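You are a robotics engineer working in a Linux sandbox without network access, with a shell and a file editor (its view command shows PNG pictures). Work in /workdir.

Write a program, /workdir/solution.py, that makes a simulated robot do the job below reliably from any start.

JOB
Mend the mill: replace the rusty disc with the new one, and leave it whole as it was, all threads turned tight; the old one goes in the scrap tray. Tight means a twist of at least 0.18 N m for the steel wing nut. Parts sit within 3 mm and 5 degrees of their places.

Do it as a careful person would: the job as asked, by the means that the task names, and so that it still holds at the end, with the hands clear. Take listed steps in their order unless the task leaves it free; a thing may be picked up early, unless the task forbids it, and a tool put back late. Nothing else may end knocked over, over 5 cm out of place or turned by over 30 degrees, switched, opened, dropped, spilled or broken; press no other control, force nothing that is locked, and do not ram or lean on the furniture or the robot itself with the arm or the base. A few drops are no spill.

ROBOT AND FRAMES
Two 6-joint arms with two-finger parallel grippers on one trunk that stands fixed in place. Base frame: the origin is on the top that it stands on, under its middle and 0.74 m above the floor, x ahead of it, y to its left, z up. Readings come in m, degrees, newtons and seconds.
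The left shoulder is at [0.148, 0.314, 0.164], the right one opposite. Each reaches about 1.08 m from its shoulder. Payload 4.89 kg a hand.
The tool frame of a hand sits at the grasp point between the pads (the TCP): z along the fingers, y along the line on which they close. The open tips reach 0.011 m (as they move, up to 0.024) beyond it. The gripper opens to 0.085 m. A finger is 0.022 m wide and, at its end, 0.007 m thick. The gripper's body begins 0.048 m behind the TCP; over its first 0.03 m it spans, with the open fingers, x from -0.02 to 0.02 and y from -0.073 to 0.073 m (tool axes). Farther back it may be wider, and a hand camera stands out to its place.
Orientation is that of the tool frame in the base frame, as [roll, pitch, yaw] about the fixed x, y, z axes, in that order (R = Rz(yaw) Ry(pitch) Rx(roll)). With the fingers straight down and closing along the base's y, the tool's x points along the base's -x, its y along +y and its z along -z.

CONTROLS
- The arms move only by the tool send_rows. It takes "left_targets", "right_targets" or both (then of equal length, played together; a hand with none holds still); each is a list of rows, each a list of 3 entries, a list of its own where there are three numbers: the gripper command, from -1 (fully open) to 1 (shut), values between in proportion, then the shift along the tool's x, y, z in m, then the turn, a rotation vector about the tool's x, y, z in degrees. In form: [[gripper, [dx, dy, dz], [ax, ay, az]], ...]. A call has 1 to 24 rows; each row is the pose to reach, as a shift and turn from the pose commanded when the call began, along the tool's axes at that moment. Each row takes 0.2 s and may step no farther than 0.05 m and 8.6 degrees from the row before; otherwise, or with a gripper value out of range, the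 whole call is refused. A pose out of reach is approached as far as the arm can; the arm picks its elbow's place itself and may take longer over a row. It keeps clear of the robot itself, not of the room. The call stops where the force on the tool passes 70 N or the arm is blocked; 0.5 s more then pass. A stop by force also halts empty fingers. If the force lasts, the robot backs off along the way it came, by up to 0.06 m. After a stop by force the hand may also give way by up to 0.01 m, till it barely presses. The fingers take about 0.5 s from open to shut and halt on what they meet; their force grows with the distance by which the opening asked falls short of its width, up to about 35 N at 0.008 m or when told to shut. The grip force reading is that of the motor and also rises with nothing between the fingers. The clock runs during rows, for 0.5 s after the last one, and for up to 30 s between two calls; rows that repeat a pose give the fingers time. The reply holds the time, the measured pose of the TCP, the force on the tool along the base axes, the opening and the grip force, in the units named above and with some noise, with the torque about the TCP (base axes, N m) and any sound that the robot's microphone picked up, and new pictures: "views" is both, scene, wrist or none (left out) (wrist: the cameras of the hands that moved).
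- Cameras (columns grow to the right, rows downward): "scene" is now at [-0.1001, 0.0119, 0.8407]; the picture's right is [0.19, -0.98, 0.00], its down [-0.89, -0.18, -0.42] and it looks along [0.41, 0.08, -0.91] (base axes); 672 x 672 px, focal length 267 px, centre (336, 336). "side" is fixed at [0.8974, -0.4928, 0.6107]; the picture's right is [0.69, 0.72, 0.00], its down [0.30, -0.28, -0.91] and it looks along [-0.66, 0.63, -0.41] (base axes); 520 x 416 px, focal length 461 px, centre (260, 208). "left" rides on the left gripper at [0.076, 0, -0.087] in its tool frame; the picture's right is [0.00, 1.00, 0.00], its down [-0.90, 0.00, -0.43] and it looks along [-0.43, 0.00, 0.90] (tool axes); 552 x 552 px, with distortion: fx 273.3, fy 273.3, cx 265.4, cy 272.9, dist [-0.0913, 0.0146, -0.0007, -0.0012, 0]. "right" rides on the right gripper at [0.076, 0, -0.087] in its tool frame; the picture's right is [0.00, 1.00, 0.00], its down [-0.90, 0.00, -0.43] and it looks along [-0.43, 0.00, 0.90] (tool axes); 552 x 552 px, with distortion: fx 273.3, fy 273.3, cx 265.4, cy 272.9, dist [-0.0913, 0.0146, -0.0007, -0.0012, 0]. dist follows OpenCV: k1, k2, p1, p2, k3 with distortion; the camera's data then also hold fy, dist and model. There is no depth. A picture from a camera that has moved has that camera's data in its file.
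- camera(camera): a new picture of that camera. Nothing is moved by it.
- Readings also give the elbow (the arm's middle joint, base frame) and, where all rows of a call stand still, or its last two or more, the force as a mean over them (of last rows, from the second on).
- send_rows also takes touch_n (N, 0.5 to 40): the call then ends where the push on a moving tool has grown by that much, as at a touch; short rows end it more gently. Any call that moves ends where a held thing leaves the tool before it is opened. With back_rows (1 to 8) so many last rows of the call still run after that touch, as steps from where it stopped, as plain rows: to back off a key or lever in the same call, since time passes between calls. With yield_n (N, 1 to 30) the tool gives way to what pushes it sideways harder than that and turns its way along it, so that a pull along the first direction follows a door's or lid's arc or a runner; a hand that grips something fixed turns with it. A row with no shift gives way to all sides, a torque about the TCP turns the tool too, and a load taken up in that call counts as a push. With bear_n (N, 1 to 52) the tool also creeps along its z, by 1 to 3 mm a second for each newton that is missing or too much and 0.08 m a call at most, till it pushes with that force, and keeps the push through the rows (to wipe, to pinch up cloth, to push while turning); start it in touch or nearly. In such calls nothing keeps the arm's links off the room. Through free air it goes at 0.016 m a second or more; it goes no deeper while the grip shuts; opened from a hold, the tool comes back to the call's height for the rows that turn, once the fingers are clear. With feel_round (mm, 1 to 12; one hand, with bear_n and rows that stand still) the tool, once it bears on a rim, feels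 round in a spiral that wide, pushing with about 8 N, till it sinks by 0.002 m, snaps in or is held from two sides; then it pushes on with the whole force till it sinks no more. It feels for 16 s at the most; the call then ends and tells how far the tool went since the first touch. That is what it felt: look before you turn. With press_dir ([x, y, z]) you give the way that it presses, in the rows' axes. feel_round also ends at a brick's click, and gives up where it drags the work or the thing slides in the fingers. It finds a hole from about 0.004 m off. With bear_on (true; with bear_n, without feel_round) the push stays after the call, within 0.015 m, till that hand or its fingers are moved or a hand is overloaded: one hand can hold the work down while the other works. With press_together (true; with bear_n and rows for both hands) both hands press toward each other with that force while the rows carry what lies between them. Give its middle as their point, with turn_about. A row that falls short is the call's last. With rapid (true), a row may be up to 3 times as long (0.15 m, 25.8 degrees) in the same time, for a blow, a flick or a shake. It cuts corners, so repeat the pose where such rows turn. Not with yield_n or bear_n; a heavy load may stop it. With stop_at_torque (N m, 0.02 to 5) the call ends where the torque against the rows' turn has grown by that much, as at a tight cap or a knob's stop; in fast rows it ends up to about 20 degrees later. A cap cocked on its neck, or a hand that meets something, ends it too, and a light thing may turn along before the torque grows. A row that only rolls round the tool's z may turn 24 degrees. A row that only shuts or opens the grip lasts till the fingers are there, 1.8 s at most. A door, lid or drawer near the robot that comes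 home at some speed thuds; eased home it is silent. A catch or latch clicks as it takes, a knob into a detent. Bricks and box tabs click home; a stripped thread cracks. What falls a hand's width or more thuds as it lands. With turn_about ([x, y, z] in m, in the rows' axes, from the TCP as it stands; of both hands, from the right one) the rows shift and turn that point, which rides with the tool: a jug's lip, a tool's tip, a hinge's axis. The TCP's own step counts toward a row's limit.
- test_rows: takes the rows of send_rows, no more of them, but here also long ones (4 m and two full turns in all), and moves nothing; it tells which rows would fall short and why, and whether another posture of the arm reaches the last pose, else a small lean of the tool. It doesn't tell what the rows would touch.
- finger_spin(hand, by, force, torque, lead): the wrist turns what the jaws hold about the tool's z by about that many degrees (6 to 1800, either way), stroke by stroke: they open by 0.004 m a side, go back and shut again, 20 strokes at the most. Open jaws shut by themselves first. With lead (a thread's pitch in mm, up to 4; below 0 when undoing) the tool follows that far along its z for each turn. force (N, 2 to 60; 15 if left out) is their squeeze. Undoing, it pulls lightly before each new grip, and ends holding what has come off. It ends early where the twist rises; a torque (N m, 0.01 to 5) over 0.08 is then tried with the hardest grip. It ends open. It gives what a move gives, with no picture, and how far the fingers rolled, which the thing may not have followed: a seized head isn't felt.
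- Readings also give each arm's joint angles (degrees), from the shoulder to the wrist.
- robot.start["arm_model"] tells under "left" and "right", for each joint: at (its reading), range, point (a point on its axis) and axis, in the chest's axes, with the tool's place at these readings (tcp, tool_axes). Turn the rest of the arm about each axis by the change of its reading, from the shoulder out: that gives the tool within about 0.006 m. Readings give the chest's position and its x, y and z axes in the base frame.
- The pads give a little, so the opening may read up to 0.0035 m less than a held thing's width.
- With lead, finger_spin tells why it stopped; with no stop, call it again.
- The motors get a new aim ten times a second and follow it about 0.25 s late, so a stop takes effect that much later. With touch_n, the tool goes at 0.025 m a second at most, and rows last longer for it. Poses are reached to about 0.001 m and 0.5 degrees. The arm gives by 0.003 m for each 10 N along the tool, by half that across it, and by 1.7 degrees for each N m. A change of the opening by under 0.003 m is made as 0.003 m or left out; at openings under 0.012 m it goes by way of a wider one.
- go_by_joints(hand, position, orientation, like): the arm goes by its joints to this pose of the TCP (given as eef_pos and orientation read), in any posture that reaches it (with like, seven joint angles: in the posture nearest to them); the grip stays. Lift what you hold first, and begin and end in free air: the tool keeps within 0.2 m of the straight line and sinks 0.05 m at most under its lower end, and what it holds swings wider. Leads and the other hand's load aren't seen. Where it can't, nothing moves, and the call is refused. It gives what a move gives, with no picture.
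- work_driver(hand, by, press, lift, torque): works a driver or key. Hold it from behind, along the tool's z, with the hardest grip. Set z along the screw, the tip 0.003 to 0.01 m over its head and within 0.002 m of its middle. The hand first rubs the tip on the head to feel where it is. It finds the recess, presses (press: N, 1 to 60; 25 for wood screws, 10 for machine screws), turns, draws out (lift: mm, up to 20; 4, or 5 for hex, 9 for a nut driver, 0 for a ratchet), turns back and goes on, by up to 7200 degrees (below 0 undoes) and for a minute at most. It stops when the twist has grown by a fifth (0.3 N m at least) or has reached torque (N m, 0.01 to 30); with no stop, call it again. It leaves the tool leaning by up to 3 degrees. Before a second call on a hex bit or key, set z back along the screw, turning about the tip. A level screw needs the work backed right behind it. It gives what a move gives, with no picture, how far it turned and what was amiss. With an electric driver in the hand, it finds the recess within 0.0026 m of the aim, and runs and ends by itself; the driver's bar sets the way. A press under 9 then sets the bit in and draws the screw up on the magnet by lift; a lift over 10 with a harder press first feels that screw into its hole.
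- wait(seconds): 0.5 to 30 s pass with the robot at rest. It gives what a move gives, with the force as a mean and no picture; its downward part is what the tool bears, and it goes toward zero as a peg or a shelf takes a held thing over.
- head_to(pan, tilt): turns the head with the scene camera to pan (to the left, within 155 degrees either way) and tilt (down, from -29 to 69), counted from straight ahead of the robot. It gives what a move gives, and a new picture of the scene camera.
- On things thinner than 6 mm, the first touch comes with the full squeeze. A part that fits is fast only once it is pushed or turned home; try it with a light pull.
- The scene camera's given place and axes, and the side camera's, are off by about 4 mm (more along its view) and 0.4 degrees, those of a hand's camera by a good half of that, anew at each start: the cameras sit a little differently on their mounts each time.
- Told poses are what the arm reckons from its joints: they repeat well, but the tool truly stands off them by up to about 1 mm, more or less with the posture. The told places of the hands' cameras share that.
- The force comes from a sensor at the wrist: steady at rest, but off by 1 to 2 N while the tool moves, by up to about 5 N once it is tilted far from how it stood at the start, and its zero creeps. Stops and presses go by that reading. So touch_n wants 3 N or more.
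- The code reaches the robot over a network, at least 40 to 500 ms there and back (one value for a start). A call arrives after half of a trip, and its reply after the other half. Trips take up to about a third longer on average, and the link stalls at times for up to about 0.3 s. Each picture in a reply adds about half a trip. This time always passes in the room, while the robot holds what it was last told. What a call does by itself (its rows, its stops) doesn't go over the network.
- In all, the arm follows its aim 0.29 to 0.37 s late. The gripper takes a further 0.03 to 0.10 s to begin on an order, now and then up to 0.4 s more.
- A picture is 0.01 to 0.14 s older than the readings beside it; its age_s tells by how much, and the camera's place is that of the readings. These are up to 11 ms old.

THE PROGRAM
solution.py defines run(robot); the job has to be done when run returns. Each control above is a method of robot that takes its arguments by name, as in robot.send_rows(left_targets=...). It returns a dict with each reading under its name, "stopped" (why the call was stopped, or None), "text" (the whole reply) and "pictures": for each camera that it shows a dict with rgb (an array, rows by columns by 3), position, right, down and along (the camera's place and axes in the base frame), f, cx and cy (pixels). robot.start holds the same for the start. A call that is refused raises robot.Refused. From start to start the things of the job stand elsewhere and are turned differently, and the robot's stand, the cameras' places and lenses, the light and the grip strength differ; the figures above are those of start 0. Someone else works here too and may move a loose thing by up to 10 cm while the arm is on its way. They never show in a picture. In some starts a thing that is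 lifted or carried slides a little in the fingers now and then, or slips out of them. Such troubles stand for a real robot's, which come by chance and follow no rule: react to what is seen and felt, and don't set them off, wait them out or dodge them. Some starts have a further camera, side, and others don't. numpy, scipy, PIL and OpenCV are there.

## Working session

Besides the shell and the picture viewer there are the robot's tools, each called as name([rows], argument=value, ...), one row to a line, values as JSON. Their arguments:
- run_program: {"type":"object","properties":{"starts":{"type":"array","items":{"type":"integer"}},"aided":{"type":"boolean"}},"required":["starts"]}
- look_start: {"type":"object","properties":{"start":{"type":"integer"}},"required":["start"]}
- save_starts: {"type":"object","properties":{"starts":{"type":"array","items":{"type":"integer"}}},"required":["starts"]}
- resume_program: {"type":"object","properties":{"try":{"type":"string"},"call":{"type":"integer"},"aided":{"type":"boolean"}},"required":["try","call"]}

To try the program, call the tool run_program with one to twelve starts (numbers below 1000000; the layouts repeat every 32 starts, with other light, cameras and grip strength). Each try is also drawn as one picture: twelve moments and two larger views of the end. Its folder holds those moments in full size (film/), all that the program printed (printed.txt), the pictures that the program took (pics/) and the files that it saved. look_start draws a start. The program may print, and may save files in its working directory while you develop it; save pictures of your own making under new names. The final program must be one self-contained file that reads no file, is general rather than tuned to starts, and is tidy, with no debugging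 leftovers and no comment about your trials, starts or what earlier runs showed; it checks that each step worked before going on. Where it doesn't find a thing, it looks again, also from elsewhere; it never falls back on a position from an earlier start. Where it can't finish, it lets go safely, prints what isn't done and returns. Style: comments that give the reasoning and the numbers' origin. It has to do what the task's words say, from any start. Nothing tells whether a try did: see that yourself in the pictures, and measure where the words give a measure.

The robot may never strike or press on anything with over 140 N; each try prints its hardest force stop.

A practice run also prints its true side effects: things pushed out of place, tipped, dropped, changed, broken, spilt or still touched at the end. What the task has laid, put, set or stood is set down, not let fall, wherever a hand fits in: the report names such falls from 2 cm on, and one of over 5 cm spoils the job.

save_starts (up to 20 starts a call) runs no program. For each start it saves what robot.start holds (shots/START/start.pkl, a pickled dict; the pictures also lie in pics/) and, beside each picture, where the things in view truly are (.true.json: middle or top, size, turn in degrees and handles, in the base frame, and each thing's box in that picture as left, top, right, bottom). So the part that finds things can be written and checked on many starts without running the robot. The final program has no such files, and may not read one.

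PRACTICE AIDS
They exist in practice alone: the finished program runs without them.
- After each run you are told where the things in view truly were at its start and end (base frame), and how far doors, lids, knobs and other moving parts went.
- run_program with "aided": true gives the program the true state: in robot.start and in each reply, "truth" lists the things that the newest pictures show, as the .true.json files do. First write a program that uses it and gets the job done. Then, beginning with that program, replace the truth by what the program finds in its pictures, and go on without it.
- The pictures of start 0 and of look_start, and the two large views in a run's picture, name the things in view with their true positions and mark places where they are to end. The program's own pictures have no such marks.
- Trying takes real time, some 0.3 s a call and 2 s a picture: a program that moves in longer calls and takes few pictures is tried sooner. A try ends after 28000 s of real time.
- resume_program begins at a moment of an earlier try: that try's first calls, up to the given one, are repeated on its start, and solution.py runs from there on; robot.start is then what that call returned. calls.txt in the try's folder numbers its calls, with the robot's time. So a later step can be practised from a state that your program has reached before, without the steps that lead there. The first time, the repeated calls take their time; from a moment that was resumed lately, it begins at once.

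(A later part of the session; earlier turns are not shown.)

```bash
cd /workdir && cat src/3_hand.py src/5_world.py
```

```text
# ---------------------------------------------------------------- moving a hand

def thinned(poses, count):
    """At most so many of the poses, the last one among them."""
    return [poses[index] for index in np.unique(np.linspace(len(poses) - 1, 0, count).round().astype(int))]


class Link:
    """The robot, with its newest readings and the solids that stand round it."""

    def __init__(self, robot):
        self.robot, self.latest = robot, robot.start
        self.things = {}                               # name -> solids, to keep clear of
        self.shapes = {}                               # name -> shape and frame, for what pictures show
        self.over_bench = None                         # the space above the bench, as a solid
        self.hands = {name: Hand(self, name) for name in ("left", "right")}

    def call(self, control, **arguments):
        try:
            reply = getattr(self.robot, control)(**arguments)
        except self.robot.Refused as refusal:
            raise Trouble(f"the robot refused a move ({refusal})") from None
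        self.latest = {**self.latest, **reply}         # a picture comes without readings
        return reply

    def record(self, name, shape, frame, solids):
        self.things[name], self.shapes[name] = solids, (shape, frame)

    def forget(self, name):
        self.things.pop(name, None)
        self.shapes.pop(name, None)

    def frame(self, name):
        return self.shapes[name][1]

    def solids(self, without=()):
        return [solid for name, solids in self.things.items() if name not in without for solid in solids]


class Hand:
    """One arm with its gripper and camera."""

    def __init__(self, link, name):
        self.link, self.name, self.arm = link, name, Arm(link.latest, name)
        self.aim = self.pose                           # the pose commanded last; rows count from it
        self.opening = FULL_WIDTH                      # the width commanded last
        self.load = None                               # balls round what it holds, in the tool frame
        self.mount_error = np.eye(4)                   # how the camera sits off its told place

    def reading(self, name):
        return np.array(self.link.latest[f"{self.name}_{name}"], float)

    @property
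    def pose(self):
        return pose(self.reading("eef_pos"),
                    Rotation.from_euler("xyz", self.reading("orientation"), degrees=True).as_matrix())

    @property
    def joints(self):
        return np.delete(self.reading("joint angles"), 2)

    @property
    def width(self):
        return float(self.reading("width"))

    @property
    def other(self):
        return next(hand for hand in self.link.hands.values() if hand is not self)

    @property
    def solids(self):
        return self.arm.solids(self.joints, self.width)

    def room(self, width=None, load=None, without=()):
        """A function that gives the gap round this arm for postures, as things stand now."""
        balls = gripper_balls(self.width if width is None else width)
        body, things = post_solids() + self.other.solids, self.link.solids(without)
        if load is None:
            return lambda joints: self.arm.room(joints, balls, body, things)
        # A load is kept over the bench, where it can be found again if it slips.
        return lambda joints: np.fmin(self.arm.room(joints, np.vstack([balls, load]), body, things),
                                      -self.link.over_bench(self.arm.tools(joints)[:, :3, 3]) - 0.02)

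    def gaps(self, ways, width=None, without=()):
        """The least gap round the arm along each of some ways (equally long lists of poses).

        width is the fingers' opening: one for all poses of a way, or one for each.
        """
        if not len(ways):
            return np.zeros(0)
        joints = self.arm.solve(ways).reshape(len(ways), -1, 6)
        # A joint that would have to unwind by a full turn on the way rules that way out.
        gaps = np.where((np.abs(np.diff(joints, axis=1)) > 90).any((1, 2)), -1.0, 1.0)
        for step, opening in enumerate(np.broadcast_to(width, joints.shape[1])):
            left = gaps > 0
            gaps[left] = np.minimum(gaps[left], self.room(opening, without=without)(joints[left, step]))
        return gaps

    def choices(self, options, way, cost, enough=0.012, **what):
        """The options whose ways are clear, by most room (up to enough) less their cost (in m)."""
        gaps = self.gaps([way(*option) for option in options], **what)
        ranked = sorted(np.flatnonzero(gaps > 0), key=lambda index: cost(*options[index]) - min(gaps[index], enough))
        for index in ranked[:25]:
            poses = way(*options[index])
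            # Ask the controller too, for a way 2 mm nearer to the pole than is planned.
            nearer = [pose(2 * MM * unit(((-0.04, 0, 0) - carry(p, -0.09 * Z)) * (1, 1, 0))) @ p for p in poses]
            lead = self.route(nearer[0], self.room(without=self.link.things))
            if lead is not None and self.allows(thinned(lead, 12) + thinned(nearer, 12)):
                yield options[index]

    def best(self, options, way, cost, purpose, **what):
        for option in self.choices(options, way, cost, **what):
            return option
        raise NoRoom(f"there is no room to {purpose}")

    def rows(self, poses):
        rows, grip, last = [], 1 - 2 * self.opening / FULL_WIDTH, np.zeros(3)
        for step in inverse(self.aim) @ np.array(poses):
            spin = twist(step)                         # past half a turn it has to go on, not flip over
            last = min((spin + whole * unit(spin) for whole in (0, -360, 360)), key=lambda v: norm(v - last))
            rows.append([grip, step[:3, 3].tolist(), last.tolist()])
        return {f"{self.name}_targets": rows}

    def allows(self, poses):
        """Whether the controller, which has a check of its own, would play these poses."""
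        try:
            return "fall short" not in self.link.robot.test_rows(**self.rows(thinned(poses, 24)))["text"]
        except self.link.robot.Refused:
            return False

    def send(self, poses, **options):
        """Play the poses as rows. Tells whether a stop that was asked for ended them early."""
        for first in range(0, len(poses), 24):
            part = poses[first:first + 24]
            reply = self.link.call("send_rows", **self.rows(part), **options)
            why = reply["stopped"] or ("a pose was out of reach" if "out of reach" in reply["text"] else "")
            if "row's line" in why:                    # a touch leaves the aim on the way
                way = [p for a, b in zip([self.aim] + part, part) for p in straight(a, b, 0.2 * MM)]
                self.aim = min(way, key=lambda p, at=self.pose: norm(p[:3, 3] - at[:3, 3]))
            else:
                self.aim = self.pose if why or "bear_n" in options else part[-1]
            if self.load is not None and ("left the tool" in why or self.width < 2 * MM):
                self.load = None
                raise Trouble("a part slipped out of the fingers")
            if any(word in why for word in ("its limit", "blocked", "out of reach")):
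                raise Trouble(why)
            if why:
                return True
        return False

    def line(self, goal, step=0.015, **options):
        return self.send(straight(self.aim, goal, step), **options)

    def move(self, by, step=0.015, **options):
        return self.line(pose(by) @ self.aim, step, **options)

    def grip(self, width):
        self.opening = width
        self.send([self.aim])

    def route(self, goal, room, seed=0):
        """Rows along a planned way to a pose, or None."""
        start, end = self.arm.solve([self.aim, goal])
        way = plan(self.arm, self.joints if np.isnan(start[0]) else start, end, room, seed) if room(end)[0] > 0 else None
        if way is None:
            return None
        # The arm lags and so cuts corners: rows are no longer than the gap round it allows.
        way = np.vstack([between(a, b, 2 * MM) for a, b in zip(way, way[1:])])
        tools, stride = self.arm.tools(way), np.clip(room(way), 0.015, 0.042)
        poses, last = [self.aim], way[0]
        for joints, tool, most in zip(way, tools, stride):
            step = inverse(poses[-1]) @ tool
            if (norm(step[:3, 3]) > most or norm(twist(step)) > 7.0
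                    or norm((joints - last) * SWEEP) > 1.5 * most):
                poses.append(tool)
                last = joints
        return poses[1:] + straight(poses[-1], goal, 0.045, 8.4)

    def travel(self, goal, opening=None):
        """Go to a pose through free air; the fingers may change meanwhile."""
        if opening is not None:
            self.opening = opening
        room = self.room(max(self.width, self.opening), self.load)
        for seed in range(4):
            poses = self.route(goal, room, seed)
            if poses is not None and self.allows(poses):
                self.send(poses)
                return self.settle()
        raise NoRoom(f"no free way was found for the {self.name} arm")

    def settle(self):
        """In free air, take out what the tool is off its aim, so that errors don't add up."""
        goal, off = self.aim, inverse(self.aim) @ self.pose
        if norm(off[:3, 3]) > 0.8 * MM or norm(twist(off)) > 0.5:
            self.aim = self.pose
            self.line(goal)

    def force(self, goal):
        """Go to a pose close by and give the force on the tool there, as a mean over 0.6 s."""
        self.send([goal] * 4)
        return self.reading("wrist_force")


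# ---------------------------------------------------------------- the mill and its parts
# Sizes were measured in close pictures; shapes and rods are given in mm. The mill's frame lies on
# the shaft, in the plane where the nuts seat: x up, z out of the mill. A part's frame lies in its
# flat face, z along its bore; a nut's wings spread along x.

SHAFT_HEIGHT = 0.125
STUD = 0.060                  # the two studs lie this far to either side of the shaft
THREAD = 0.006                # a nut is free after six turns of 1 mm
NUT_OFF = 0.016               # and 3 mm clear of its stud's tip when it is this far out
DISC_HOME = -0.053            # where the disc's face lies when it is home
# The disc leaves the shaft after 31 mm. With the yoke 37 mm back it can be lifted out between
# the sleeves with 3 mm to spare on both sides, and the yoke still hangs on the studs.
DISC_OUT, YOKE_OUT = 0.034, 0.037
HOPPER_BACK, HOPPER_TOP = 144.5, 116.5
TRAY_SIZE, TRAY_FLOOR, TRAY_WALL = np.array([0.144, 0.124]), 0.004, 0.030
# The mill is bolted halfway along its bench and faces the front edge, which is about this far off.
BENCH_DEPTH, BENCH_HALF, MILL_INSET = 0.7, 0.6, 0.17


def disc_pieces(z=0):
    at = shift(z=z)
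    return lathe((0, 30), (0.7, 42), (4.5, 42), (8.5, 38), at=at), lathe((8.5, 13.2), (42, 13.2), at=at)


def wing(side):
    edge = [(6.5, 1.5), (10.5, 2), (15.5, 7), (17.8, 12), (17.8, 17), (14.3, 20), (11, 19.5), (8.2, 15), (5.5, 9)]
    return [(side * x, y, z) for x, z in edge for y in (-1.9, 1.9)]


BODY_PIECES = [lathe((-89, 31), (-69, 42), (-54, 42)), lathe((-180, 30), (-89, 30)),
               lathe((40, 23), (80, 50), (HOPPER_TOP, 54), at=shift(z=-HOPPER_BACK) @ turn(Y, 90)),
               block((-6.5, 6.5), (-60, 60), (-70.5, -61)),
               *(lathe((-74, 10.2), (-59.5, 10.2), at=shift(y=y)) for y in (-60, 60))]
YOKE_PIECES = [block((-7, 7), (-60, 60), (-8, -0.5)), lathe((-9, 12), (4.7, 12)), lathe((4.7, 2.7), (16.2, 2.7)),
               lathe((16.2, 12), (25.5, 12)), *(lathe((-59.5, 8.3), (0.2, 8.3), at=shift(y=y)) for y in (-60, 60))]
STAND_PIECES = [block((-125, -115), (-42, 42), (-176, -72)), block((-125, 0), (-24, 24), (-146, -96)),
                block((-110, 15), (-12, 12), (-214, -180)), lathe((-304, 16), (-204, 16), at=shift(x=-95))]
WHOLE_MILL = Shape(*BODY_PIECES, *YOKE_PIECES, *disc_pieces(DISC_HOME / MM))
BARE_MILL, YOKE = Shape(*BODY_PIECES, *STAND_PIECES), Shape(*YOKE_PIECES)
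HOPPER_RIM = Shape(lathe((-0.5, 53), (0, 53)))
BENCH = Shape(block((-BENCH_DEPTH / MM, 0), (-BENCH_HALF / MM, BENCH_HALF / MM), (-0.5, 0)))


def mill_pose(x, y, heading):
    return aimed((x, y, SHAFT_HEIGHT), turn(Z, heading)[:3, 0], Z)


def rods(frame, *rows):
    """Cylinders from rows of (end, end, radius)."""
    return [cylinder(*carry(frame, np.array([a, b]) * MM), radius * MM) for a, b, radius in rows]


def mill_solids(mill):
    return rods(mill,
                ((80, 0, -144), (117, 0, -144), 55), ((55, 0, -144), (80, 0, -144), 50),    # hopper
                ((30, 0, -144), (55, 0, -144), 36),
                ((0, 0, -210), (0, 0, -79), 32), ((0, 0, -84), (0, 0, -53), 45),            # body, bell
                ((0, -62, -66), (0, 62, -66), 12),                                          # lugs
                ((-125, 0, -121), (0, 0, -121), 26), ((-125, 0, -124), (-110, 0, -124), 64),  # stand
                ((-105, 0, -204), (0, 0, -204), 14), ((-95, 0, -302), (-95, 0, -204), 17))  # crank


def yoke_solids(mill, slide):
    yoke = mill @ shift(z=slide)
    sleeves = [((0, v, -59), (0, v, 0), 8) for v in (-60, 60)]
    studs = [((0, v, -59), (0, v, 13), 2.5) for v in (-60, 60)]
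    return (rods(yoke, *sleeves, ((0, 0, -11), (0, 0, 26), 12)) + rods(mill, *studs)
            + [box(yoke, np.array([-7, -60, -8]) * MM, np.array([7, 60, 0]) * MM)])


def tray_solids(tray):
    """Its four walls, thickened by what its place may be off."""
    walls = []
    for axis, side in product((0, 1), (-1, 1)):
        low, high = np.r_[-TRAY_SIZE / 2 - 0.006, 0], np.r_[TRAY_SIZE / 2 + 0.006, TRAY_WALL + 0.002]
        low[axis], high[axis] = np.sort(side * (TRAY_SIZE[axis] / 2 + np.array([-0.003, 0.006])))
        walls.append(box(tray, low, high))
    return walls


def bench_solids(bench, side):
    """The bench (its frame: on the front edge, x outward) and the room round it.

    Walls are assumed right behind it and beside the end where the idle arm stands. On the
    working arm's side (the sign of y) the shoulder overhangs the end, so only low things can be there.
    """
    def beyond(xs, near, top):
        ys = np.sort([side * near, side * 2 * np.sign(near)])
        return box(bench, (xs[0], ys[0], -1), (xs[1], ys[1], top))
    return [box(bench, (-BENCH_DEPTH, -BENCH_HALF, -0.12), (0, BENCH_HALF, 0)),
            box(bench, (-1, -2, -1), (-BENCH_DEPTH - 0.01, 2, 2)), beyond((-1, 2), -BENCH_HALF - 0.035, 2),
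            beyond((-1, 0), BENCH_HALF, 0.06), beyond((-1, 0), BENCH_HALF + 0.2, 0.3),
            beyond((-1, -0.35), BENCH_HALF, 0.3)]


def ring(radius, height, size, count):
    angles = np.arange(count) * 2 * np.pi / count
    return [(radius * np.cos(a), radius * np.sin(a), height, size) for a in angles]


def side_hold(tilt, height, depth):
    """The tool in a part's frame: coming from +x, tilted from the bore's axis by so much, with
    the camera towards the part's face and the finger tips reaching past the axis by depth."""
    lean = turn(Y, tilt)[:3, :3]
    along = -lean[:, 2]
    return aimed(Z * height + along * (depth - tip_reach(0)), along, lean[:, 0])


class Kind:
    """A kind of loose thing: its shape, and the ways it can rest with its middle over the origin."""

    def __init__(self, shape, radius, solids, period, tumbles=()):
        self.shape, self.radius, self.solids, self.period = shape, radius * MM, solids, period
        step = min(15, 360 // radius)                  # degrees; its rim moves by 6 mm for each
        frames = [turn(Z, yaw) for yaw in range(0, period, step)]
        frames += [turn(Z, yaw) @ tumble for tumble in tumbles for yaw in range(0, 360, step)]
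        self.rests = [pose(carry(frame, shape.middle) * (-1, -1, 0)) @ self.grounded(frame) for frame in frames]

    def grounded(self, frame):
        return shift(z=-carry(frame, self.shape.ends)[..., 2].min()) @ frame

    def record(self, link, name, frame):
        link.record(name, self.shape, frame, self.solids(frame))


class Part(Kind):
    """A kind of thing that the fingers take.

    steps (from, to, radius) and balls stand in for it at rest and in the hand. For the side hold,
    the pads' middle is pad_height over its face, they open so wide and shut on about the gauge.
    """

    def __init__(self, shape, steps, period, tumbles, balls, gauge, pad_height, opening):
        super().__init__(shape, steps[0][2], lambda frame: rods(frame, *[((0, 0, a), (0, 0, b), r) for a, b, r in steps]),
                         period, tumbles)
        self.balls, self.turns = np.array(balls) * MM, [turn(Z, yaw) for yaw in range(0, 360, max(period, 15))]
        self.gauge, self.pad_height, self.opening = gauge * MM, pad_height * MM, opening * MM

    def load(self, hold):
        """Its balls in the frame of a tool that holds it so."""
        return np.column_stack([carry(inverse(hold), self.balls[:, :3]), self.balls[:, 3]])

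    def tipped(self, hold, angle):
        """Its frame when it is tipped on its edge so that the tool stands steeper by an angle."""
        return self.grounded(turn(np.cross(Z, hold[:3, 2]), angle))


TRAY = Kind(Shape(*(block(*sides, (0, 30)) for s in (-1, 1)
                    for sides in (((s * 72, s * 75), (-59, 59)), ((-69, 69), (s * 62, s * 65))))),
            radius=90, solids=tray_solids, period=180)
# A nut is pinched flat by both wings, above its hub. Fallen over, it rests on its hub's side and
# one wing, or on its hub's rim and both wings. The two thin pieces draw the ends of its bore.
NUT = Part(Shape(lathe((0, 7.3), (10.5, 6.7)), wing(-1), wing(1), *(lathe((z - 0.3, 3.2), (z + 0.3, 3.2)) for z in (0, 10.5))),
           steps=[(0, 20, 18)], period=180, tumbles=[turn(X, 117), *(turn(X, 90) @ turn(Z, roll) for roll in (-17, 17))],
           balls=[(0, 0, 7, 7), (10, 0, 13, 7), (-10, 0, 13, 7)], gauge=4.5, pad_height=24, opening=32)
# A disc is pinched by its hub; fallen over, it rests on its rim and the hub's end.
DISC = Part(Shape(*disc_pieces(), lathe((41.5, 6.3), (42.3, 6.3))),
            steps=[(0, 10, 42), (10, 42, 14)], period=1, tumbles=[turn(Y, 127.5)],
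            balls=ring(37, 5, 5.5, 20) + ring(22, 6, 6, 8) + [(0, 0, 29, 14)], gauge=27.5, pad_height=26.5, opening=40)


def upright(frame):
    return frame[2, 2] > 0.99


def pinches(kind, frame):
    """Ways to pick up a part that rests on the bench: those that hold it in a known attitude,
    and rough ones. Each is a list of holds, the fingers' opening, and how far they then sink."""
    def both_ways(holds):
        return [hold @ turn(Z, flip) for hold in holds for flip in (0, 180)]

    def low(point, headings, tilts):
        """Holds with the pads' lowest corner by a point and 2.5 mm over the ground."""
        ground = pose(carry(frame, point) * (1, 1, 0) + Z * carry(frame, kind.shape.ends)[..., 2].min())
        return both_ways(inverse(frame) @ ground @ turn(Z, heading) @ shift(x=-np.interp(tilt, (0, 20, 60), (0, 7, 3.5)) * MM)
                         @ side_hold(tilt, 0.0025 + 0.011 * np.sin(np.radians(tilt)), 0)
                         for heading in headings for tilt in tilts), 0.05, 0.0035

    if kind is DISC:
        hub = both_ways(spin @ side_hold(tilt, 0.03, depth)
                        for spin in kind.turns for tilt in (0, 15, 30, 45, 60, 72) for depth in (0.014, 0.008)), 0.05, 0
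        return hub, hub
    rough = low(kind.shape.middle, range(0, 360, 20), (0, 15, 30, 45, 60, 70))
    if upright(frame):                                 # flat by the wings, the tips just clear of the hub
        return (both_ways(spin @ shift(x=0.0065) @ side_hold(tilt, 0.0115, 0) @ shift(x=-0.003)
                          for spin in kind.turns for tilt in range(0, 46, 15)), 0.03, 0), rough
    # A lying nut is taken from wing tip to wing tip, the tool leaning away from its face.
    return low(0.015 * Z, [np.degrees(np.arctan2(frame[1, 2], frame[0, 2]))], (10, 20, 30, 40)), rough
```

```bash
cd /workdir && cat src/7_job.py
```

```text
# ---------------------------------------------------------------- handling parts

LIFT = 0.01                   # a part is raised this far before it is drawn away


def backed(tool, by=0.04):
    return tool @ shift(z=-by)


def raised(tool, by):
    return shift(z=by) @ tool


class Handler:
    """Takes parts, sets them down, and gets them back when they have slipped or been moved."""

    def __init__(self, robot):
        self.link = Link(robot)
        self.eyes = Eyes(self.link)
        self.holds = {}                                # part -> its side hold, in which it goes on and off the mill
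        self.held = None                               # name, kind and hold of what was pinched last

    @property
    def hand(self):
        return self.eyes.hand

    def reach(self, tool, opening, name, by=0.04):
        """Bring the open fingers round something, along their length."""
        hand = self.hand
        hand.travel(backed(tool, by), opening)
        if hand.line(tool, 0.01, touch_n=8):
            hand.line(backed(tool, by))
            raise Trouble(f"the fingers met something on their way to the {name}")

    def clasp(self, name, gauge):
        """Shut the fingers on something that thick (None: any), and let the arm follow it sideways."""
        hand, opening = self.hand, self.hand.opening
        hand.grip(0)
        if hand.width < 2.5 * MM or (gauge and abs(hand.width - gauge) > 0.002 + gauge / 10):
            self.let_go(opening)
            raise Trouble(f"the fingers missed the {name}")
        hand.line(hand.aim @ shift(y=(inverse(hand.aim) @ hand.pose)[1, 3]))

    def let_go(self, opening):
        self.held = self.hand.load = None
        self.hand.grip(opening)
        self.hand.line(backed(self.hand.aim))

    def take(self, name, kind, frame, hold, opening, gauge, sink=0):
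        self.reach(frame @ hold, opening, name)
        if sink:
            self.hand.move(-sink * Z)
        self.clasp(name, gauge)
        self.held, self.hand.load = (name, kind, hold), kind.load(hold)

    def pick_up(self, name, *how):
        self.take(name, *how)
        self.link.forget(name)
        self.hand.move(LIFT * Z, 0.005)

    def spots(self, name, insets, berth):
        """Frames on the bare bench, x towards its front edge, each with the room round it."""
        solids = (self.link.solids(without=("room", name)) + post_solids()
                  + [hand.arm.foot() for hand in self.link.hands.values()])
        frames = np.array([self.eyes.bench @ shift(-inset, along, 0) for inset in insets for along in np.arange(-0.5, 0.51, 0.02)])
        gaps = np.min([solid(frames[:, :3, 3] + 0.02 * Z) for solid in solids], 0)
        return [(frame, gap) for frame, gap in zip(frames, gaps) if gap > berth and not self.eyes.in_tray(frame[:3, 3])]

    def edge_goals(self, name, kind):
        """Pairs of frame and cost where a part can stand to be taken in its side hold.

        In that hold the camera is below the bench's top, so it has to hang beyond the edge, which
        allows 90 mm at most. Spots are filled from the robot's middle outwards, and the one where
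        the part is now has had its chance.
        """
        now = self.link.frame(name)[:3, 3] if name in self.link.shapes else Z
        frames = [spot @ turn(Z, yaw) for spot, _ in self.spots(name, (0.09, 0.075, 0.06), kind.radius + 0.025)
                  if norm(spot[:3, 3] - now) > 0.015 for yaw in (0, -15, 15, -30, 30)]
        gaps = self.hand.gaps([self.side_way(name, frame) for frame in frames], kind.opening, [name])
        goals = [(frame, 0.03 * abs(frame[1, 3]) + 0.1 * (inverse(self.eyes.bench) @ frame)[0, 3] - min(gap, 0.012))
                 for frame, gap in zip(frames, gaps) if gap > 0.003]
        return sorted(goals, key=lambda goal: goal[1])[:60]

    def open_goals(self, name, kind, attitude=np.eye(4)):
        """The same for spots with room all round, where a part is turned any way about the upright."""
        goals = [(spot @ turn(Z, yaw) @ attitude, 0.03 * abs(spot[1, 3]) - 0.2 * min(gap, 0.12))
                 for spot, gap in self.spots(name, (0.08, 0.13, 0.18, 0.26), kind.radius + 0.03)[::2]
                 if spot[1, 3] * self.hand.arm.shoulder[1] > 0 for yaw in range(0, 360, 30)]
        return sorted(goals, key=lambda goal: goal[1])[:300]

    def side_way(self, name, frame):
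        tool = frame @ self.holds[name]
        return [backed(tool), tool, raised(tool, 0.03)]

    def landing(self, name, kind, hold, opening, goals, tips=(0, 10, 20, 30)):
        """The best of some goals for a part held so: its frame, the tool's pose and the opening.

        Where the hand can't get low enough, the part is set on its edge and settles by itself.
        """
        tools = {tip: kind.tipped(hold, tip) @ hold for tip in tips}

        def way(frame, tip, _):
            tool = frame @ tools[tip]
            return [raised(tool, 0.035), raised(tool, 0.002), backed(raised(tool, 0.002))]
        frame, tip, _ = self.hand.best([(frame, tip, cost) for frame, cost in goals for tip in tips], way,
                                       lambda frame, tip, cost: cost + 0.0006 * tip,
                                       f"set down the {name}", width=opening, without=[name])
        return frame, frame @ tools[tip], opening

    def first_landing(self, name, kind, hold, opening, goals):
        """A landing at one of some goals, or else on the open bench."""
        with suppress(NoRoom):
            return self.landing(name, kind, hold, opening, goals)
        return self.landing(name, kind, hold, opening, self.open_goals(name, kind))

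    def set_down(self, frame, tool, opening):
        """Carry what is held to a landing and lower it until it is felt to stand."""
        hand, (name, kind, _) = self.hand, self.held
        hand.travel(raised(tool, 0.035))
        felt = hand.line(raised(tool, 0.006), 3 * MM, touch_n=5) or hand.line(raised(tool, -0.02), 0.8 * MM, touch_n=3.5)
        if not felt or hand.pose[2, 3] > tool[2, 3] + 0.02:
            hand.line(raised(tool, 0.035))
            raise Trouble(f"the {name} wasn't felt to stand")
        kind.record(self.link, name, frame)
        self.let_go(opening)

    def transfer(self, name, kind, goals):
        """Move a part from where it rests to one of some goals.

        If no pinch serves for that, the part is brought a step nearer: stood up on the open bench,
        or shifted there as it lies.
        """
        hand, frame = self.hand, self.link.frame(name)
        exact, rough = pinches(kind, frame)
        attitude = pose(carry(frame, kind.shape.middle) * (-1, -1, 0)) @ kind.grounded(frame)
        for (holds, opening, sink), *where in ((exact, [(goal @ spin, cost) for goal, cost in goals for spin in kind.turns]),
                                               (exact, self.open_goals(name, kind)),
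                                               (rough, self.open_goals(name, kind, attitude), [0])):
            def way(hold):
                return [backed(frame @ hold), frame @ hold, backed(raised(frame @ hold, LIFT))]
            # The bench is always near the finger tips, so it only rules out and doesn't rank.
            clear = hand.gaps([way(hold) for hold in holds], opening, [name]) > 0
            for hold, in hand.choices([(hold,) for hold, ok in zip(holds, clear) if ok], way,
                                      lambda hold: 0.02 * (1 + (frame @ hold)[2, 2]), width=opening, without=[name, "room"]):
                try:
                    landing = self.landing(name, kind, hold, opening, *where)
                except NoRoom:
                    continue
                self.pick_up(name, kind, frame, hold, opening, kind.gauge if kind is DISC else None, sink)
                hand.line(backed(hand.aim))
                return self.set_down(*landing)
        raise NoRoom(f"the {name} lies out of the fingers' reach")

    def ready(self, name, kind):
        """See to it that a part stands where its side hold can take it; gives its frame for that."""
        for _ in range(5):
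            frame = self.eyes.find(name, kind)
            for frame, in self.hand.choices([(frame @ spin,) for spin in kind.turns if upright(frame)],
                                            lambda frame: self.side_way(name, frame), lambda frame: 0,
                                            width=kind.opening, without=[name]):
                return frame
            self.transfer(name, kind, self.edge_goals(name, kind))
        raise Trouble(f"the {name} can't be stood ready")

    def free_hand(self):
        """After trouble, set down what is still held, or note where it slipped."""
        if self.held is None:
            return
        name, kind, hold = self.held
        if self.hand.load is not None:
            self.link.forget(name)
            opening = max(kind.opening, self.hand.width + 0.012)
            return self.set_down(*self.first_landing(name, kind, hold, opening, self.edge_goals(name, kind)))
        self.held = None
        if name not in self.link.shapes:
            kind.record(self.link, name, pose((self.hand.pose @ inverse(hold))[:3, 3] * (1, 1, 0)))


# ---------------------------------------------------------------- the job
# The camera post stands right before the mill, so no hand can face a nut squarely. A hand
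# from above turns it like a pawl instead: one open finger pushes the upper wing over, the other
# pushes it down and round, half a turn for each loop. The points (mm from the stud: the second
# finger's inner face across, the tips up) come from a plane contact model and leave 3 mm of
# play all round; the third number is how far from upright the wing has been pushed by then.
PAWL_WIDTH = 0.034
STROKES = ([(-10.5, -14, -25), (-15, 0, -25), (-18, 5, -25), (-21, 9, -25), (-25, 10, -20),
            (-33, 12, 15), (-42, 10, 48), (-48, 7, 68), (-50, 8, 70)],
           [(-46, 11, 70), (-28, 13.5, 70), (-10, 14.5, 70), (-7, 11, 70), (-11, 2, 92),
            (-10.5, -10, 140), (-9, -17, 155)])
FIRST_FREE = (3, 2)           # the point of each stroke that can be reached straight from above
TIGHT = 0.30                  # N m: well over the 0.18 asked, as the reading is good to 0.05
NUTS = {"first nut": 1, "second nut": -1}              # and the side of the shaft that each is on


class Job(Handler):
    def __init__(self, robot):
        super().__init__(robot)
        self.seats = {}                                # part -> its frame on the mill in the side hold
        self.slide = 0.0                               # how far the yoke is out
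        self.last_sleeve = 0

    def on_mill(self, side, out, lean=0):
        return self.eyes.mill @ shift(0, side * STUD, out) @ turn(Z, lean)

    @property
    def outward(self):
        return self.eyes.mill[:3, 2]

    def lean_of(self, name):
        return twist(inverse(self.eyes.mill) @ self.seats[name])[2]

    # ---- getting ready

    def prepare(self):
        """Find everything, and make sure before a nut is touched that all parts can be handled."""
        self.eyes.survey()
        for name, side in NUTS.items():
            NUT.record(self.link, name, self.on_mill(side, 0))
        self.eyes.find("tray", TRAY)
        self.eyes.find("new disc", DISC)
        for name, side in NUTS.items():
            self.choose_hold(name, NUT, side, THREAD, product((75, 79, 83), range(-45, 46, 5), (0.017, 0.012, 0.007)), [name])
        self.link.things["open yoke"] = yoke_solids(self.eyes.mill, YOKE_OUT)
        try:
            self.choose_hold("new disc", DISC, 0, DISC_HOME, product(range(66, 79, 2), range(-24, 25, 4), (0.013, 0.009)),
                             ["rusty disc", "yoke", *NUTS])
        finally:
            self.link.forget("open yoke")
        self.holds["rusty disc"], self.seats["rusty disc"] = self.holds["new disc"], self.seats["new disc"]

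    def way_off(self, kind, tool):
        """From a part's seat to where it is off its stud or shaft, and from there into the open."""
        off = pose(self.outward * (DISC_OUT if kind is DISC else NUT_OFF - THREAD)) @ tool
        return off, raised(off, 0.06) if kind is DISC else backed(off)

    def choose_hold(self, name, kind, side, out, options, without):
        """Of some tilts, leans and depths, choose the side hold for a part: deep and steep if can be."""
        def way(tilt, lean, depth):
            tool = self.on_mill(side, out, lean) @ side_hold(tilt, kind.pad_height, depth)
            off, clear = self.way_off(kind, tool)
            return [backed(tool), tool, off, (off + clear) / 2, clear]
        tilt, lean, depth = self.hand.best(list(options), way, lambda tilt, lean, depth: 1e-4 * abs(lean) + 3e-4 * tilt - 0.4 * depth,
                                           f"handle the {name}", width=[kind.opening] * 2 + [kind.gauge] * 3, without=without)
        self.holds[name], self.seats[name] = side_hold(tilt, kind.pad_height, depth), self.on_mill(side, out, lean)

    # ---- off the mill and on again

    def take_off(self, name, kind, landing, out=0):
        """Draw a part off its stud or shaft, where it sits so far out from its seat, and set it down."""
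        hand, hold = self.hand, self.holds[name]
        self.take(name, kind, pose(out * self.outward) @ self.seats[name], hold, kind.opening, kind.gauge)
        # The fingers have centred on it, which tells its seat better than the pictures did.
        self.seats[name] = pose(-out * self.outward) @ hand.aim @ inverse(hold)
        start, (off, clear) = hand.aim, self.way_off(kind, self.seats[name] @ hold)
        if hand.line(off, 3 * MM, touch_n=14) or hand.line(clear, 5 * MM, touch_n=10):
            if norm(hand.aim[:3, 3] - start[:3, 3]) < norm(off[:3, 3] - start[:3, 3]) - 2 * MM:
                self.let_go(kind.opening)
            raise Trouble(f"the {name} doesn't come free")
        self.link.forget(name)
        self.set_down(*landing)

    def put_on(self, name, kind, sag=0):
        """Fetch a part and push it onto its stud or shaft, as far as its seat."""
        hand, hold = self.hand, self.holds[name]
        self.pick_up(name, kind, self.ready(name, kind), hold, kind.opening, kind.gauge)
        hand.move((0.03 - LIFT) * Z)
        home = raised(self.seats[name] @ hold, sag)
        off, clear = self.way_off(kind, home)

        def short():
            return (hand.pose[:3, 3] - home[:3, 3]) @ self.outward > 0.0035
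        hand.travel(clear)
        if not hand.line(off, 5 * MM, touch_n=6):
            kind.record(self.link, name, self.seats[name])
            hand.line(pose(-0.004 * self.outward) @ home, 1.5 * MM, touch_n=6)
            if short():
                hand.send([hand.aim] * 3, bear_n=8, feel_round=4, press_dir=(-self.outward @ hand.aim[:3, :3]).tolist())
            if not short():
                return self.let_go(kind.opening)
            hand.move(self.outward * ((off[:3, 3] - hand.aim[:3, 3]) @ self.outward), 3 * MM)
        hand.line(clear)
        raise Trouble(f"the {name} doesn't go on")

    # ---- the nuts

    def pawl(self, side, way, lean, out, points):
        """Tool poses for points of the strokes; way is 1 to undo, and the nut is so far out."""
        frame = self.on_mill(side, out, lean)
        tool = side_hold(90, 0.0215, tip_reach(0) - tip_reach(PAWL_WIDTH))
        return [frame @ shift(up * MM, -way * (across * MM + PAWL_WIDTH / 2), 0) @ tool for across, up, _ in points]

    def enter_pawl(self, name, way, out, wings):
        """Lower the fingers beside wings that stand at that angle.

        Gives the lean about the stud that keeps the loop best clear, and the stroke that is next.
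        """
        side = NUTS[name]

        def poses(lean):
            loop = [p for place in (0, THREAD) for p in self.pawl(side, way, lean, place, STROKES[0] + STROKES[1])]
            return loop + [backed(loop[-1], 0.06)]
        lean, = self.hand.best([(lean,) for lean in range(-30, 31, 5)], poses, lambda lean: 1e-4 * abs(lean),
                               f"turn the {name}", width=PAWL_WIDTH, without=[name])
        stroke = int((way * (wings - lean) + 30) % 180 > 100)
        self.reach(self.pawl(side, way, lean, out, STROKES[stroke])[FIRST_FREE[stroke]], PAWL_WIDTH, name, 0.03)
        return lean, stroke

    def unscrew(self, name, out, wings):
        """Turn a nut off its thread and leave its wings standing as the side hold needs them."""
        hand, side = self.hand, NUTS[name]
        lean, stroke = self.enter_pawl(name, 1, out, wings)
        points = STROKES[stroke][FIRST_FREE[stroke]:] + STROKES[1 - stroke]
        if hand.send(self.pawl(side, 1, lean, out, points), touch_n=35):
            hand.line(backed(hand.aim))
            raise Trouble(f"the {name} doesn't turn")
        loop = STROKES[stroke] + STROKES[1 - stroke]
        places = np.arange(min(out, THREAD - 0.001) + 0.0005, THREAD + 0.0001, 0.0005)
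        rows = [p for place in places for p in self.pawl(side, 1, lean, place, loop)]
        # The last loop leaves the wings just short of the pinch, which so turns the nut on, not back.
        angles = [angle + 180 * (stroke and index >= len(STROKES[1])) for index, (_, _, angle) in enumerate(loop)]
        end = angles[0] + (self.lean_of(name) - lean - 10 - angles[0]) % 180
        points = [point for point, angle in zip(loop, angles) if angle <= end]
        points.append([np.interp(end, angles, values) for values in zip(*loop)])
        hand.send(rows + self.pawl(side, 1, lean, THREAD, points))
        hand.line(backed(hand.aim))

    def remove_nut(self, name):
        """Take a nut off, if it is on its stud, and stand it on the bench."""
        seen = self.eyes.on_axis(name, NUT, self.on_mill(NUTS[name], 0), 0.013)
        if seen is not None:
            landing = self.first_landing(name, NUT, self.holds[name], NUT.opening, self.edge_goals(name, NUT))
            self.unscrew(name, max(seen[0] - 0.002, 0), seen[1])       # spare turns do no harm
            self.take_off(name, NUT, landing, max(seen[0] - THREAD, 0))

    def undo_nut(self, name):
        self.remove_nut(name)
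        self.ready(name, NUT)

    def press_wing(self, nut, stroke, rows, rest):
        """Creep on along a stroke until the nut is tight; False if the stroke ends first.

        The twist is the force at the wrist times its lever, which ends at the pushing finger's
        edge. The arm gives by a centimetre meanwhile, so it is steered back onto the way.
        """
        hand, torque = self.hand, 0.0
        way = np.array([p[:3, 3] for a, b in zip(rows, rows[1:]) for p in straight(a, b, 0.3 * MM)])
        for _ in range(40):
            at = int(np.argmin(norm(way - hand.pose[:3, 3])))
            if at >= len(way) - 4:
                return False
            ahead = unit(way[at + 4] - way[at])
            step = ahead * np.interp(torque, (0, TIGHT), (2.5 * MM, 0.8 * MM)) + 0.8 * (way[at] - hand.pose[:3, 3])
            force = (hand.force(pose(step) @ hand.aim) - rest) @ nut[:3, :3]
            edge = carry(inverse(nut), hand.pose[:3, 3]) + (-tip_reach(PAWL_WIDTH), (0.5 - stroke) * PAWL_WIDTH, 0)
            torque = np.cross(edge, force)[2]
            if torque > TIGHT or norm(force) > 50:
                break
        hand.line(pose(hand.pose[:3, 3] - 0.002 * ahead, hand.aim[:3, :3]))
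        if torque < TIGHT:
            hand.line(backed(hand.aim))
            raise Trouble("a nut jams")
        return True

    def tighten(self, name):
        hand, side = self.hand, NUTS[name]
        lean, first = self.enter_pawl(name, -1, THREAD, self.lean_of(name))
        rest, tight = hand.force(hand.aim), False
        # 24 strokes run the nut down its thread; a few more allow for a late start of the thread.
        for count in range(32):
            stroke = (first + count) % 2
            points = STROKES[stroke][0 if count else FIRST_FREE[stroke]:]
            rows = self.pawl(side, -1, lean, max(THREAD - count * 0.00025, 0), points)
            tight = hand.send(rows, touch_n=10) and self.press_wing(self.on_mill(side, 0, lean), stroke, rows, rest)
            if tight:
                break
        hand.line(backed(hand.aim))
        if not tight or count < 18:
            raise Trouble(f"the {name} doesn't come down tight")
        NUT.record(self.link, name, self.on_mill(side, 0))

    def fit_nut(self, name):
        self.remove_nut(name)                          # a try that failed may have left it half on
        # It was pinched while it hung on the stud, by most of its 1 mm of play too low.
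        self.put_on(name, NUT, sag=0.0007)
        self.tighten(name)
        seen = self.eyes.on_axis(name, NUT, self.on_mill(NUTS[name], 0), 0.013)
        if seen is not None and seen[0] > 0.0025:
            raise Trouble(f"the {name} is tight, but not down on the yoke")

    # ---- the yoke and the discs

    def slide_yoke(self, goal):
        """Slide the yoke along its studs by a sleeve, between the bar and the disc."""
        hand = self.hand

        def tool(side, tilt, lean, slide):
            return self.on_mill(side, slide, lean) @ side_hold(tilt, -0.024, 0.011)

        def poses(*grasp):
            return [backed(tool(*grasp, self.slide)), tool(*grasp, self.slide), tool(*grasp, goal), backed(tool(*grasp, goal))]
        # Pushed off its middle it may wedge like a drawer; then the other sleeve is tried.
        grasp = hand.best(list(product((-1, 1), (75, 85), (-15, 0, 15))), poses,
                          lambda side, tilt, lean: 2e-4 * abs(lean) - 1e-4 * tilt + 0.01 * (side == self.last_sleeve),
                          "slide the yoke", width=0.03, without=["yoke"])
        self.reach(tool(*grasp, self.slide), 0.03, "yoke")
        self.clasp("yoke", 0.0155)
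        start = hand.pose[:3, 3]
        stopped = hand.move(self.outward * ((goal or -0.008) - self.slide), 3 * MM, touch_n=16)
        self.slide += (hand.pose[:3, 3] - start) @ self.outward
        there = abs(self.slide - goal) < 0.0025 if goal else stopped and self.slide < 0.003
        self.slide, self.last_sleeve = (goal, 0) if there else (max(self.slide, 0), grasp[0])
        self.link.record("yoke", YOKE, self.on_mill(0, self.slide), yoke_solids(self.eyes.mill, self.slide))
        self.let_go(0.03)
        if not there:
            raise Trouble("the yoke sticks on its studs")

    def remove_disc(self, name, goals):
        """Draw a disc, if it is on the shaft, and set it down at one of some goals if can be."""
        seen = self.eyes.on_axis(name, DISC, self.on_mill(0, DISC_HOME), 0.03)
        if seen is not None:
            landing = self.first_landing(name, DISC, self.holds[name], DISC.opening, goals())
            self.take_off(name, DISC, landing, seen[0] if seen[0] > 0.0025 else 0)
            self.seats["new disc"] = self.seats[name]

    def scrap_disc(self):
        def tray():
            return [(self.eyes.find("tray", TRAY) @ shift(z=TRAY_FLOOR), 0)]
        self.remove_disc("rusty disc", lambda: [(goal @ spin, cost) for goal, cost in tray() for spin in DISC.turns])
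        for _ in range(4):
            goals = tray()
            if self.eyes.in_tray(carry(self.eyes.find("rusty disc", DISC), DISC.shape.middle)):
                return
            self.transfer("rusty disc", DISC, goals)
        raise Trouble("the rusty disc doesn't get into the tray")

    def fit_disc(self):
        self.remove_disc("new disc", lambda: self.edge_goals("new disc", DISC))
        self.put_on("new disc", DISC)

    # ---- all of it

    def steps(self):
        return [("find the mill, the new disc and the tray", self.prepare),
                ("stand the new disc ready", lambda: self.ready("new disc", DISC)),
                *((f"take off the {name}", partial(self.undo_nut, name)) for name in NUTS),
                ("draw the yoke back", partial(self.slide_yoke, YOKE_OUT)),
                ("lay the rusty disc in the tray", self.scrap_disc),
                ("put the new disc on the shaft", self.fit_disc),
                ("push the yoke home", partial(self.slide_yoke, 0)),
                *((f"screw the {name} on tight", partial(self.fit_nut, name)) for name in NUTS)]

    def persist(self, step):
        """Tells whether a step got done within a few tries. Each begins by looking how things stand."""
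        for _ in range(5):
            try:
                self.free_hand()
                step()
                return True
            except Trouble as trouble:
                print(f"Trouble: {trouble}.")
        return False

    def stand_clear(self):
        """Leave the hand empty and above everything."""
        hand = self.hand
        if hand is None:
            return
        with suppress(Trouble):
            self.free_hand()
        with suppress(Trouble):
            if hand.load is not None:                  # no landing was found: lower it onto what is below
                hand.move(-hand.pose[2, 3] * Z, 0.004, touch_n=5)
                self.let_go(hand.width + 0.012)
            self.eyes.look(carry(self.eyes.mill, (0, 0, 0)), 0.35)


def run(robot):
    job = Job(robot)
    steps = job.steps()
    while steps and job.persist(steps[0][1]):
        del steps[0]
    job.stand_clear()
    print("Not done: " + "; ".join(what for what, _ in steps) + "." if steps else "The mill is mended.")
```

```bash
cd /workdir && cat src/4_see.py
```

```text
# ---------------------------------------------------------------- fitting shapes to pictures
# Steel mirrors the bench and the light varies, so things are known by their edges: a shape is a
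# set of convex pieces, and its outlines are moved until they lie on edges in the pictures.

SURE, PROVEN = 0.3, 0.2       # values of match and of proof (see there) that chance doesn't give


def lathe(*profile, at=np.eye(4)):
    """Corners (mm) of a turned piece, from pairs of place along z and radius."""
    angles = np.arange(28) * 2 * np.pi / 28
    return carry(at, [(r * np.cos(a), r * np.sin(a), z) for z, r in profile for a in angles])


def block(xs, ys, zs):
    return np.array(list(product(xs, ys, zs)), float)


class Shape:
    def __init__(self, *pieces):
        self.planes, ends, normals = [], [], []
        for corners in pieces:
            hull = ConvexHull(np.asarray(corners) * MM)
            self.planes.append(np.unique(hull.equations.round(7), axis=0))
            for face, neighbours in enumerate(hull.neighbors):
                for corner, other in enumerate(neighbours):
                    pair = hull.equations[[face, other], :3]
                    if other > face and pair[0] @ pair[1] < 0.99999:
                        ends.append(hull.points[np.delete(hull.simplices[face], corner)])
                        normals.append(pair)
        self.ends, self.normals = np.array(ends), np.array(normals)
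        self.sharp = (self.normals[:, 0] * self.normals[:, 1]).sum(1) < 0.5
        corners = self.ends.reshape(-1, 3)
        self.middle = (corners.min(0) + corners.max(0)) / 2
        self.size = norm(corners - self.middle).max()

    def hides(self, points, eye, margin=-0.2 * MM):
        """Whether the shape, grown by the margin, lies between the eye and each of the points."""
        hidden = np.zeros(len(points), bool)
        near = np.flatnonzero(sight_gaps(points, eye, self.middle[None])[:, 0] < self.size + margin)
        for planes in self.planes:
            here, there = (p @ planes[:, :3].T + planes[:, 3] - margin for p in (points[near], eye))
            with np.errstate(divide="ignore", invalid="ignore"):
                cut = here / (here - there)
            enter = np.where(here > 0, np.where(there > 0, 2, cut), 0).max(1)
            hidden[near] |= enter < np.where((here <= 0) & (there > 0), cut, 1).min(1)
        return hidden

    def outline(self, eye, spacing):
        """Evenly spaced points on the silhouettes and sharp edges seen from the eye, and their directions."""
        facing = np.einsum("ek,efk->ef", eye - self.ends[:, 0], self.normals) > 0
        ends = self.ends[(facing[:, 0] != facing[:, 1]) | (self.sharp & facing.any(1))]
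        ways = ends[:, 1] - ends[:, 0]
        reach = np.cumsum(norm(ways))
        marks = np.arange(spacing / 2, reach[-1], spacing)
        edge = np.searchsorted(reach, marks)
        points = ends[edge, 1] - unit(ways[edge]) * (reach[edge] - marks)[:, None]
        shown = ~self.hides(points, eye)
        return points[shown], unit(ways[edge])[shown]


def sight_gaps(points, eye, places):
    """How near the lines of sight from the eye to the points come to each of some places."""
    length, ways = norm(points - eye)[:, None], unit(points - eye)
    along = ways @ (places - eye).T
    nearest = np.clip(along, 0, length)
    return np.sqrt(np.maximum(norm(places - eye) ** 2 - 2 * nearest * along + nearest ** 2, 0))


def sample(image, pixels):
    """The image between its pixels, for any array of (column, row)."""
    flat = np.asarray(pixels, np.float32).reshape(-1, 2) - 0.5
    padded = np.resize(flat, (-(-len(flat) // 1024), 1024, 2))
    values = cv2.remap(image, padded, None, cv2.INTER_LINEAR, borderMode=cv2.BORDER_REPLICATE)
    return values.reshape(-1, *image.shape[2:])[:len(flat)].reshape(np.shape(pixels)[:-1] + image.shape[2:])


class View:
    """A picture of a hand's camera, and what stood in the way when it was taken."""

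    FAINT = 0.035                                      # a slope of log colour per pixel that is barely an edge

    def __init__(self, hand, picture, robot, shapes):
        self.hand, self.robot, self.shapes = hand, robot, shapes
        self.told = pose(picture["position"], np.column_stack([picture[k] for k in ("right", "down", "along")]))
        self.focal = np.array([picture["f"], picture.get("fy", picture["f"])])
        self.centre, self.lens = np.array([picture["cx"], picture["cy"]]), picture.get("dist", np.zeros(5))
        self.size = np.array(picture["rgb"].shape[1::-1])
        # In logarithms a shadow only adds a constant, and halving the grey part favours changes of colour.
        self.logs = np.log(cv2.GaussianBlur(picture["rgb"].astype(np.float32), (0, 0), 0.9) + 15)
        down, right = np.gradient(self.logs - self.logs.mean(2, keepdims=True) / 2, axis=(0, 1))
        xx, yy, xy = ((a * b).sum(2) for a, b in ((right, right), (down, down), (right, down)))
        self.slopes = np.dstack([xx + yy, xx - yy, 2 * xy])
        # Edge directions with their angles doubled, so that dark on light counts like light on dark.
        self.grain = self.slopes / (self.slopes[..., :1] + self.FAINT ** 2)

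    @property
    def camera(self):
        return self.told @ self.hand.mount_error

    def project(self, points, camera=None):
        local = carry(inverse(self.camera if camera is None else camera), points)
        x, y = np.moveaxis(np.clip(local[..., :2] / np.maximum(local[..., 2:], 1e-4), -1.6, 1.6), -1, 0)
        (k1, k2, p1, p2, k3), r = self.lens, x * x + y * y
        grow = 1 + r * (k1 + r * (k2 + r * k3))
        return self.centre + self.focal * np.stack([x * grow + 2 * p1 * x * y + p2 * (r + 2 * x * x),
                                                    y * grow + 2 * p2 * x * y + p1 * (r + 2 * y * y)], -1)

    def shows(self, points, without=(), margin=1.5 * MM):
        """Whether points are in the picture, and behind neither the robot nor a known thing."""
        eye, pixels = self.camera[:3, 3], self.project(points)
        shown = ((pixels > 5) & (pixels < self.size - 5)).all(1)
        shown[shown] = (sight_gaps(points[shown], eye, self.robot[:, :3]) > self.robot[:, 3] + margin).all(1)
        for name, (shape, frame) in self.shapes.items():
            if name not in without:
                shown[shown] = ~shape.hides(carry(inverse(frame), points[shown]), carry(inverse(frame), eye), margin)
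        return shown

    def outline(self, shape, frame, without=(), spacing=3):
        """A shape's outline points here (its own frame; so many pixels apart), the directions
        across them in the picture, and the share of the outline that these points are."""
        eye = carry(inverse(frame), self.camera[:3, 3])
        points, ways = shape.outline(eye, spacing * norm(eye - shape.middle) / self.focal[0])
        along = unit(self.project(carry(frame, points + MM * ways)) - self.project(carry(frame, points)))
        shown = self.shows(carry(frame, points), without)
        return points[shown], along[shown, ::-1] * (1, -1), shown.mean()


def doubled(across):
    return np.stack([across[..., 0] ** 2 - across[..., 1] ** 2, 2 * across[..., 0] * across[..., 1]], -1)


def match(views, shape, frame, without=(), moves=np.zeros((1, 3))):
    """How well the outlines lie on edges, 1 at best and about 0 by chance, for each of some
    small moves of the shape. What is hidden counts a little against it."""
    total, weight = np.zeros(len(moves)), 1e-9
    for view in views:
        points, across, share = view.outline(shape, frame, without)
        if len(points):
            middle = carry(frame, points.mean(0))
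            pixels = view.project(carry(frame, points)) + (view.project(middle + moves) - view.project(middle))[:, None]
            total += share * (sample(view.grain, pixels)[..., 1:] * doubled(across)).sum(2).mean(1)
        weight += share
    return total / max(weight, 0.6)


def proof(views, shape, frame, without=()):
    """Like match, but in each view the weakest side or direction of the outline counts.

    A small shape can lie along any long edge by chance, but not all round.
    """
    bins, worst = np.array([turn(Z, angle)[:2, 0] for angle in range(0, 360, 60)]).T, []
    for view in views:
        points, across, _ = view.outline(shape, frame, without)
        pixels = view.project(carry(frame, np.vstack([shape.middle, points])))
        agree = (sample(view.grain, pixels)[1:, 1:] * doubled(across)).sum(1)
        weights = np.hstack([np.maximum(unit(pixels[1:] - pixels[0]) @ bins, 0), (1 + doubled(across) @ bins) / 2]) ** 2
        worst.append((agree @ weights / (weights.sum(0) + 1)).min())
    return np.mean(worst)


def search(views, shape, frames, reach, step, without=()):
    """Pairs of match and frame, the best first: each frame at its best move along the bench."""
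    moves = block(*[np.arange(-reach, reach + step / 2, step)] * 2, [0])
    scores = [match(views, shape, frame, without, moves) for frame in frames]
    found = [(score.max(), pose(moves[score.argmax()]) @ frame) for score, frame in zip(scores, frames)]
    return sorted(found, key=lambda entry: -entry[0])


def nudge(values):
    """A small change of pose: three shifts in mm and three turns in degrees."""
    return pose(np.multiply(values[:3], MM), Rotation.from_rotvec(np.radians(values[3:])).as_matrix())


def fit(views, shape, frame, free, without=(), reaches=(6, 4, 3, 2, 2), mount=False):
    """Move a shape onto the edges of some views, looking so many pixels to either side.

    free(frame, values) gives the frame changed by up to three values, in mm or degrees. With
    mount, the camera's seat on the hand is fitted too; the data sheet has it within 3 mm and
    0.25 degrees.
    """
    hand, count = views[0].hand, 9 if mount else 3
    stiffness, moved = np.r_[[1e-3] * 3, [3.0 ** -2] * 3, [0.25 ** -2] * 3][:count], np.zeros(count)
    for reach in reaches:
        steps, slopes, misses, weights = np.arange(-reach - 0.5, reach + 0.6, 0.25), [], [], []
        for view in views:
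            points, across, _ = view.outline(shape, frame, without)
            if not len(points):
                continue

            def place(values):
                camera = view.camera @ nudge(values[3:]) if mount else view.camera
                return view.project(carry(free(frame, values[:3]), points), camera)
            pixels = place(np.zeros(count))
            seen = sample(view.slopes, pixels[:, None] + steps[:, None] * across[:, None])
            square = np.maximum((seen[..., 1:] * doubled(across)[:, None]).sum(2), 0)
            peaks = (square[:, 1:-1] > square[:, :-2]) & (square[:, 1:-1] >= square[:, 2:])
            worth = peaks * (square / (square + (2 * View.FAINT) ** 2) * np.exp(-0.7 * (steps / reach) ** 2))[:, 1:-1]
            # The peak's middle is the mean of the pixel round it, weighted by the strength.
            near = square * (np.abs(steps - steps[1 + worth.argmax(1), None]) < 1.1) + 1e-12
            misses.append(near @ steps / near.sum(1))
            weights.append(worth.max(1))
            slopes.append(np.column_stack([((place(0.1 * one) - pixels) * across).sum(1) / 0.1 for one in np.eye(count)]))
        if not misses:
            break
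        slopes, misses, weights, change = np.vstack(slopes), np.hstack(misses), np.hstack(weights), np.zeros(count)
        for _ in range(5):
            # Neighbouring points err together, by about a pixel: ten of them count as one.
            trust = 0.1 * weights / (1 + ((misses - slopes @ change) / (0.35 * reach)) ** 2)
            normal = slopes.T * trust @ slopes + np.diag(stiffness)
            change = np.linalg.solve(normal, slopes.T * trust @ misses - stiffness * moved)
        frame, moved = free(frame, change[:3]), moved + change
        if mount:
            hand.mount_error = hand.mount_error @ nudge(change[3:])
    return frame


def on_bench(frame, values):
    """What stands on the bench can shift along it and turn about the upright."""
    return pose(frame[:3, 3] + (values[0] * MM, values[1] * MM, 0), turn(Z, values[2])[:3, :3] @ frame[:3, :3])


def best_fit(views, shape, frames, reach, step, without=()):
    """Match and frame of the best of some frames on the bench, after search and fit."""
    fitted = [fit(views, shape, frame, on_bench, without)
              for _, frame in search(views, shape, frames, reach, step, without)[:3]]
    return max(((match(views, shape, frame, without)[0], frame) for frame in fitted), key=lambda entry: entry[0])
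```

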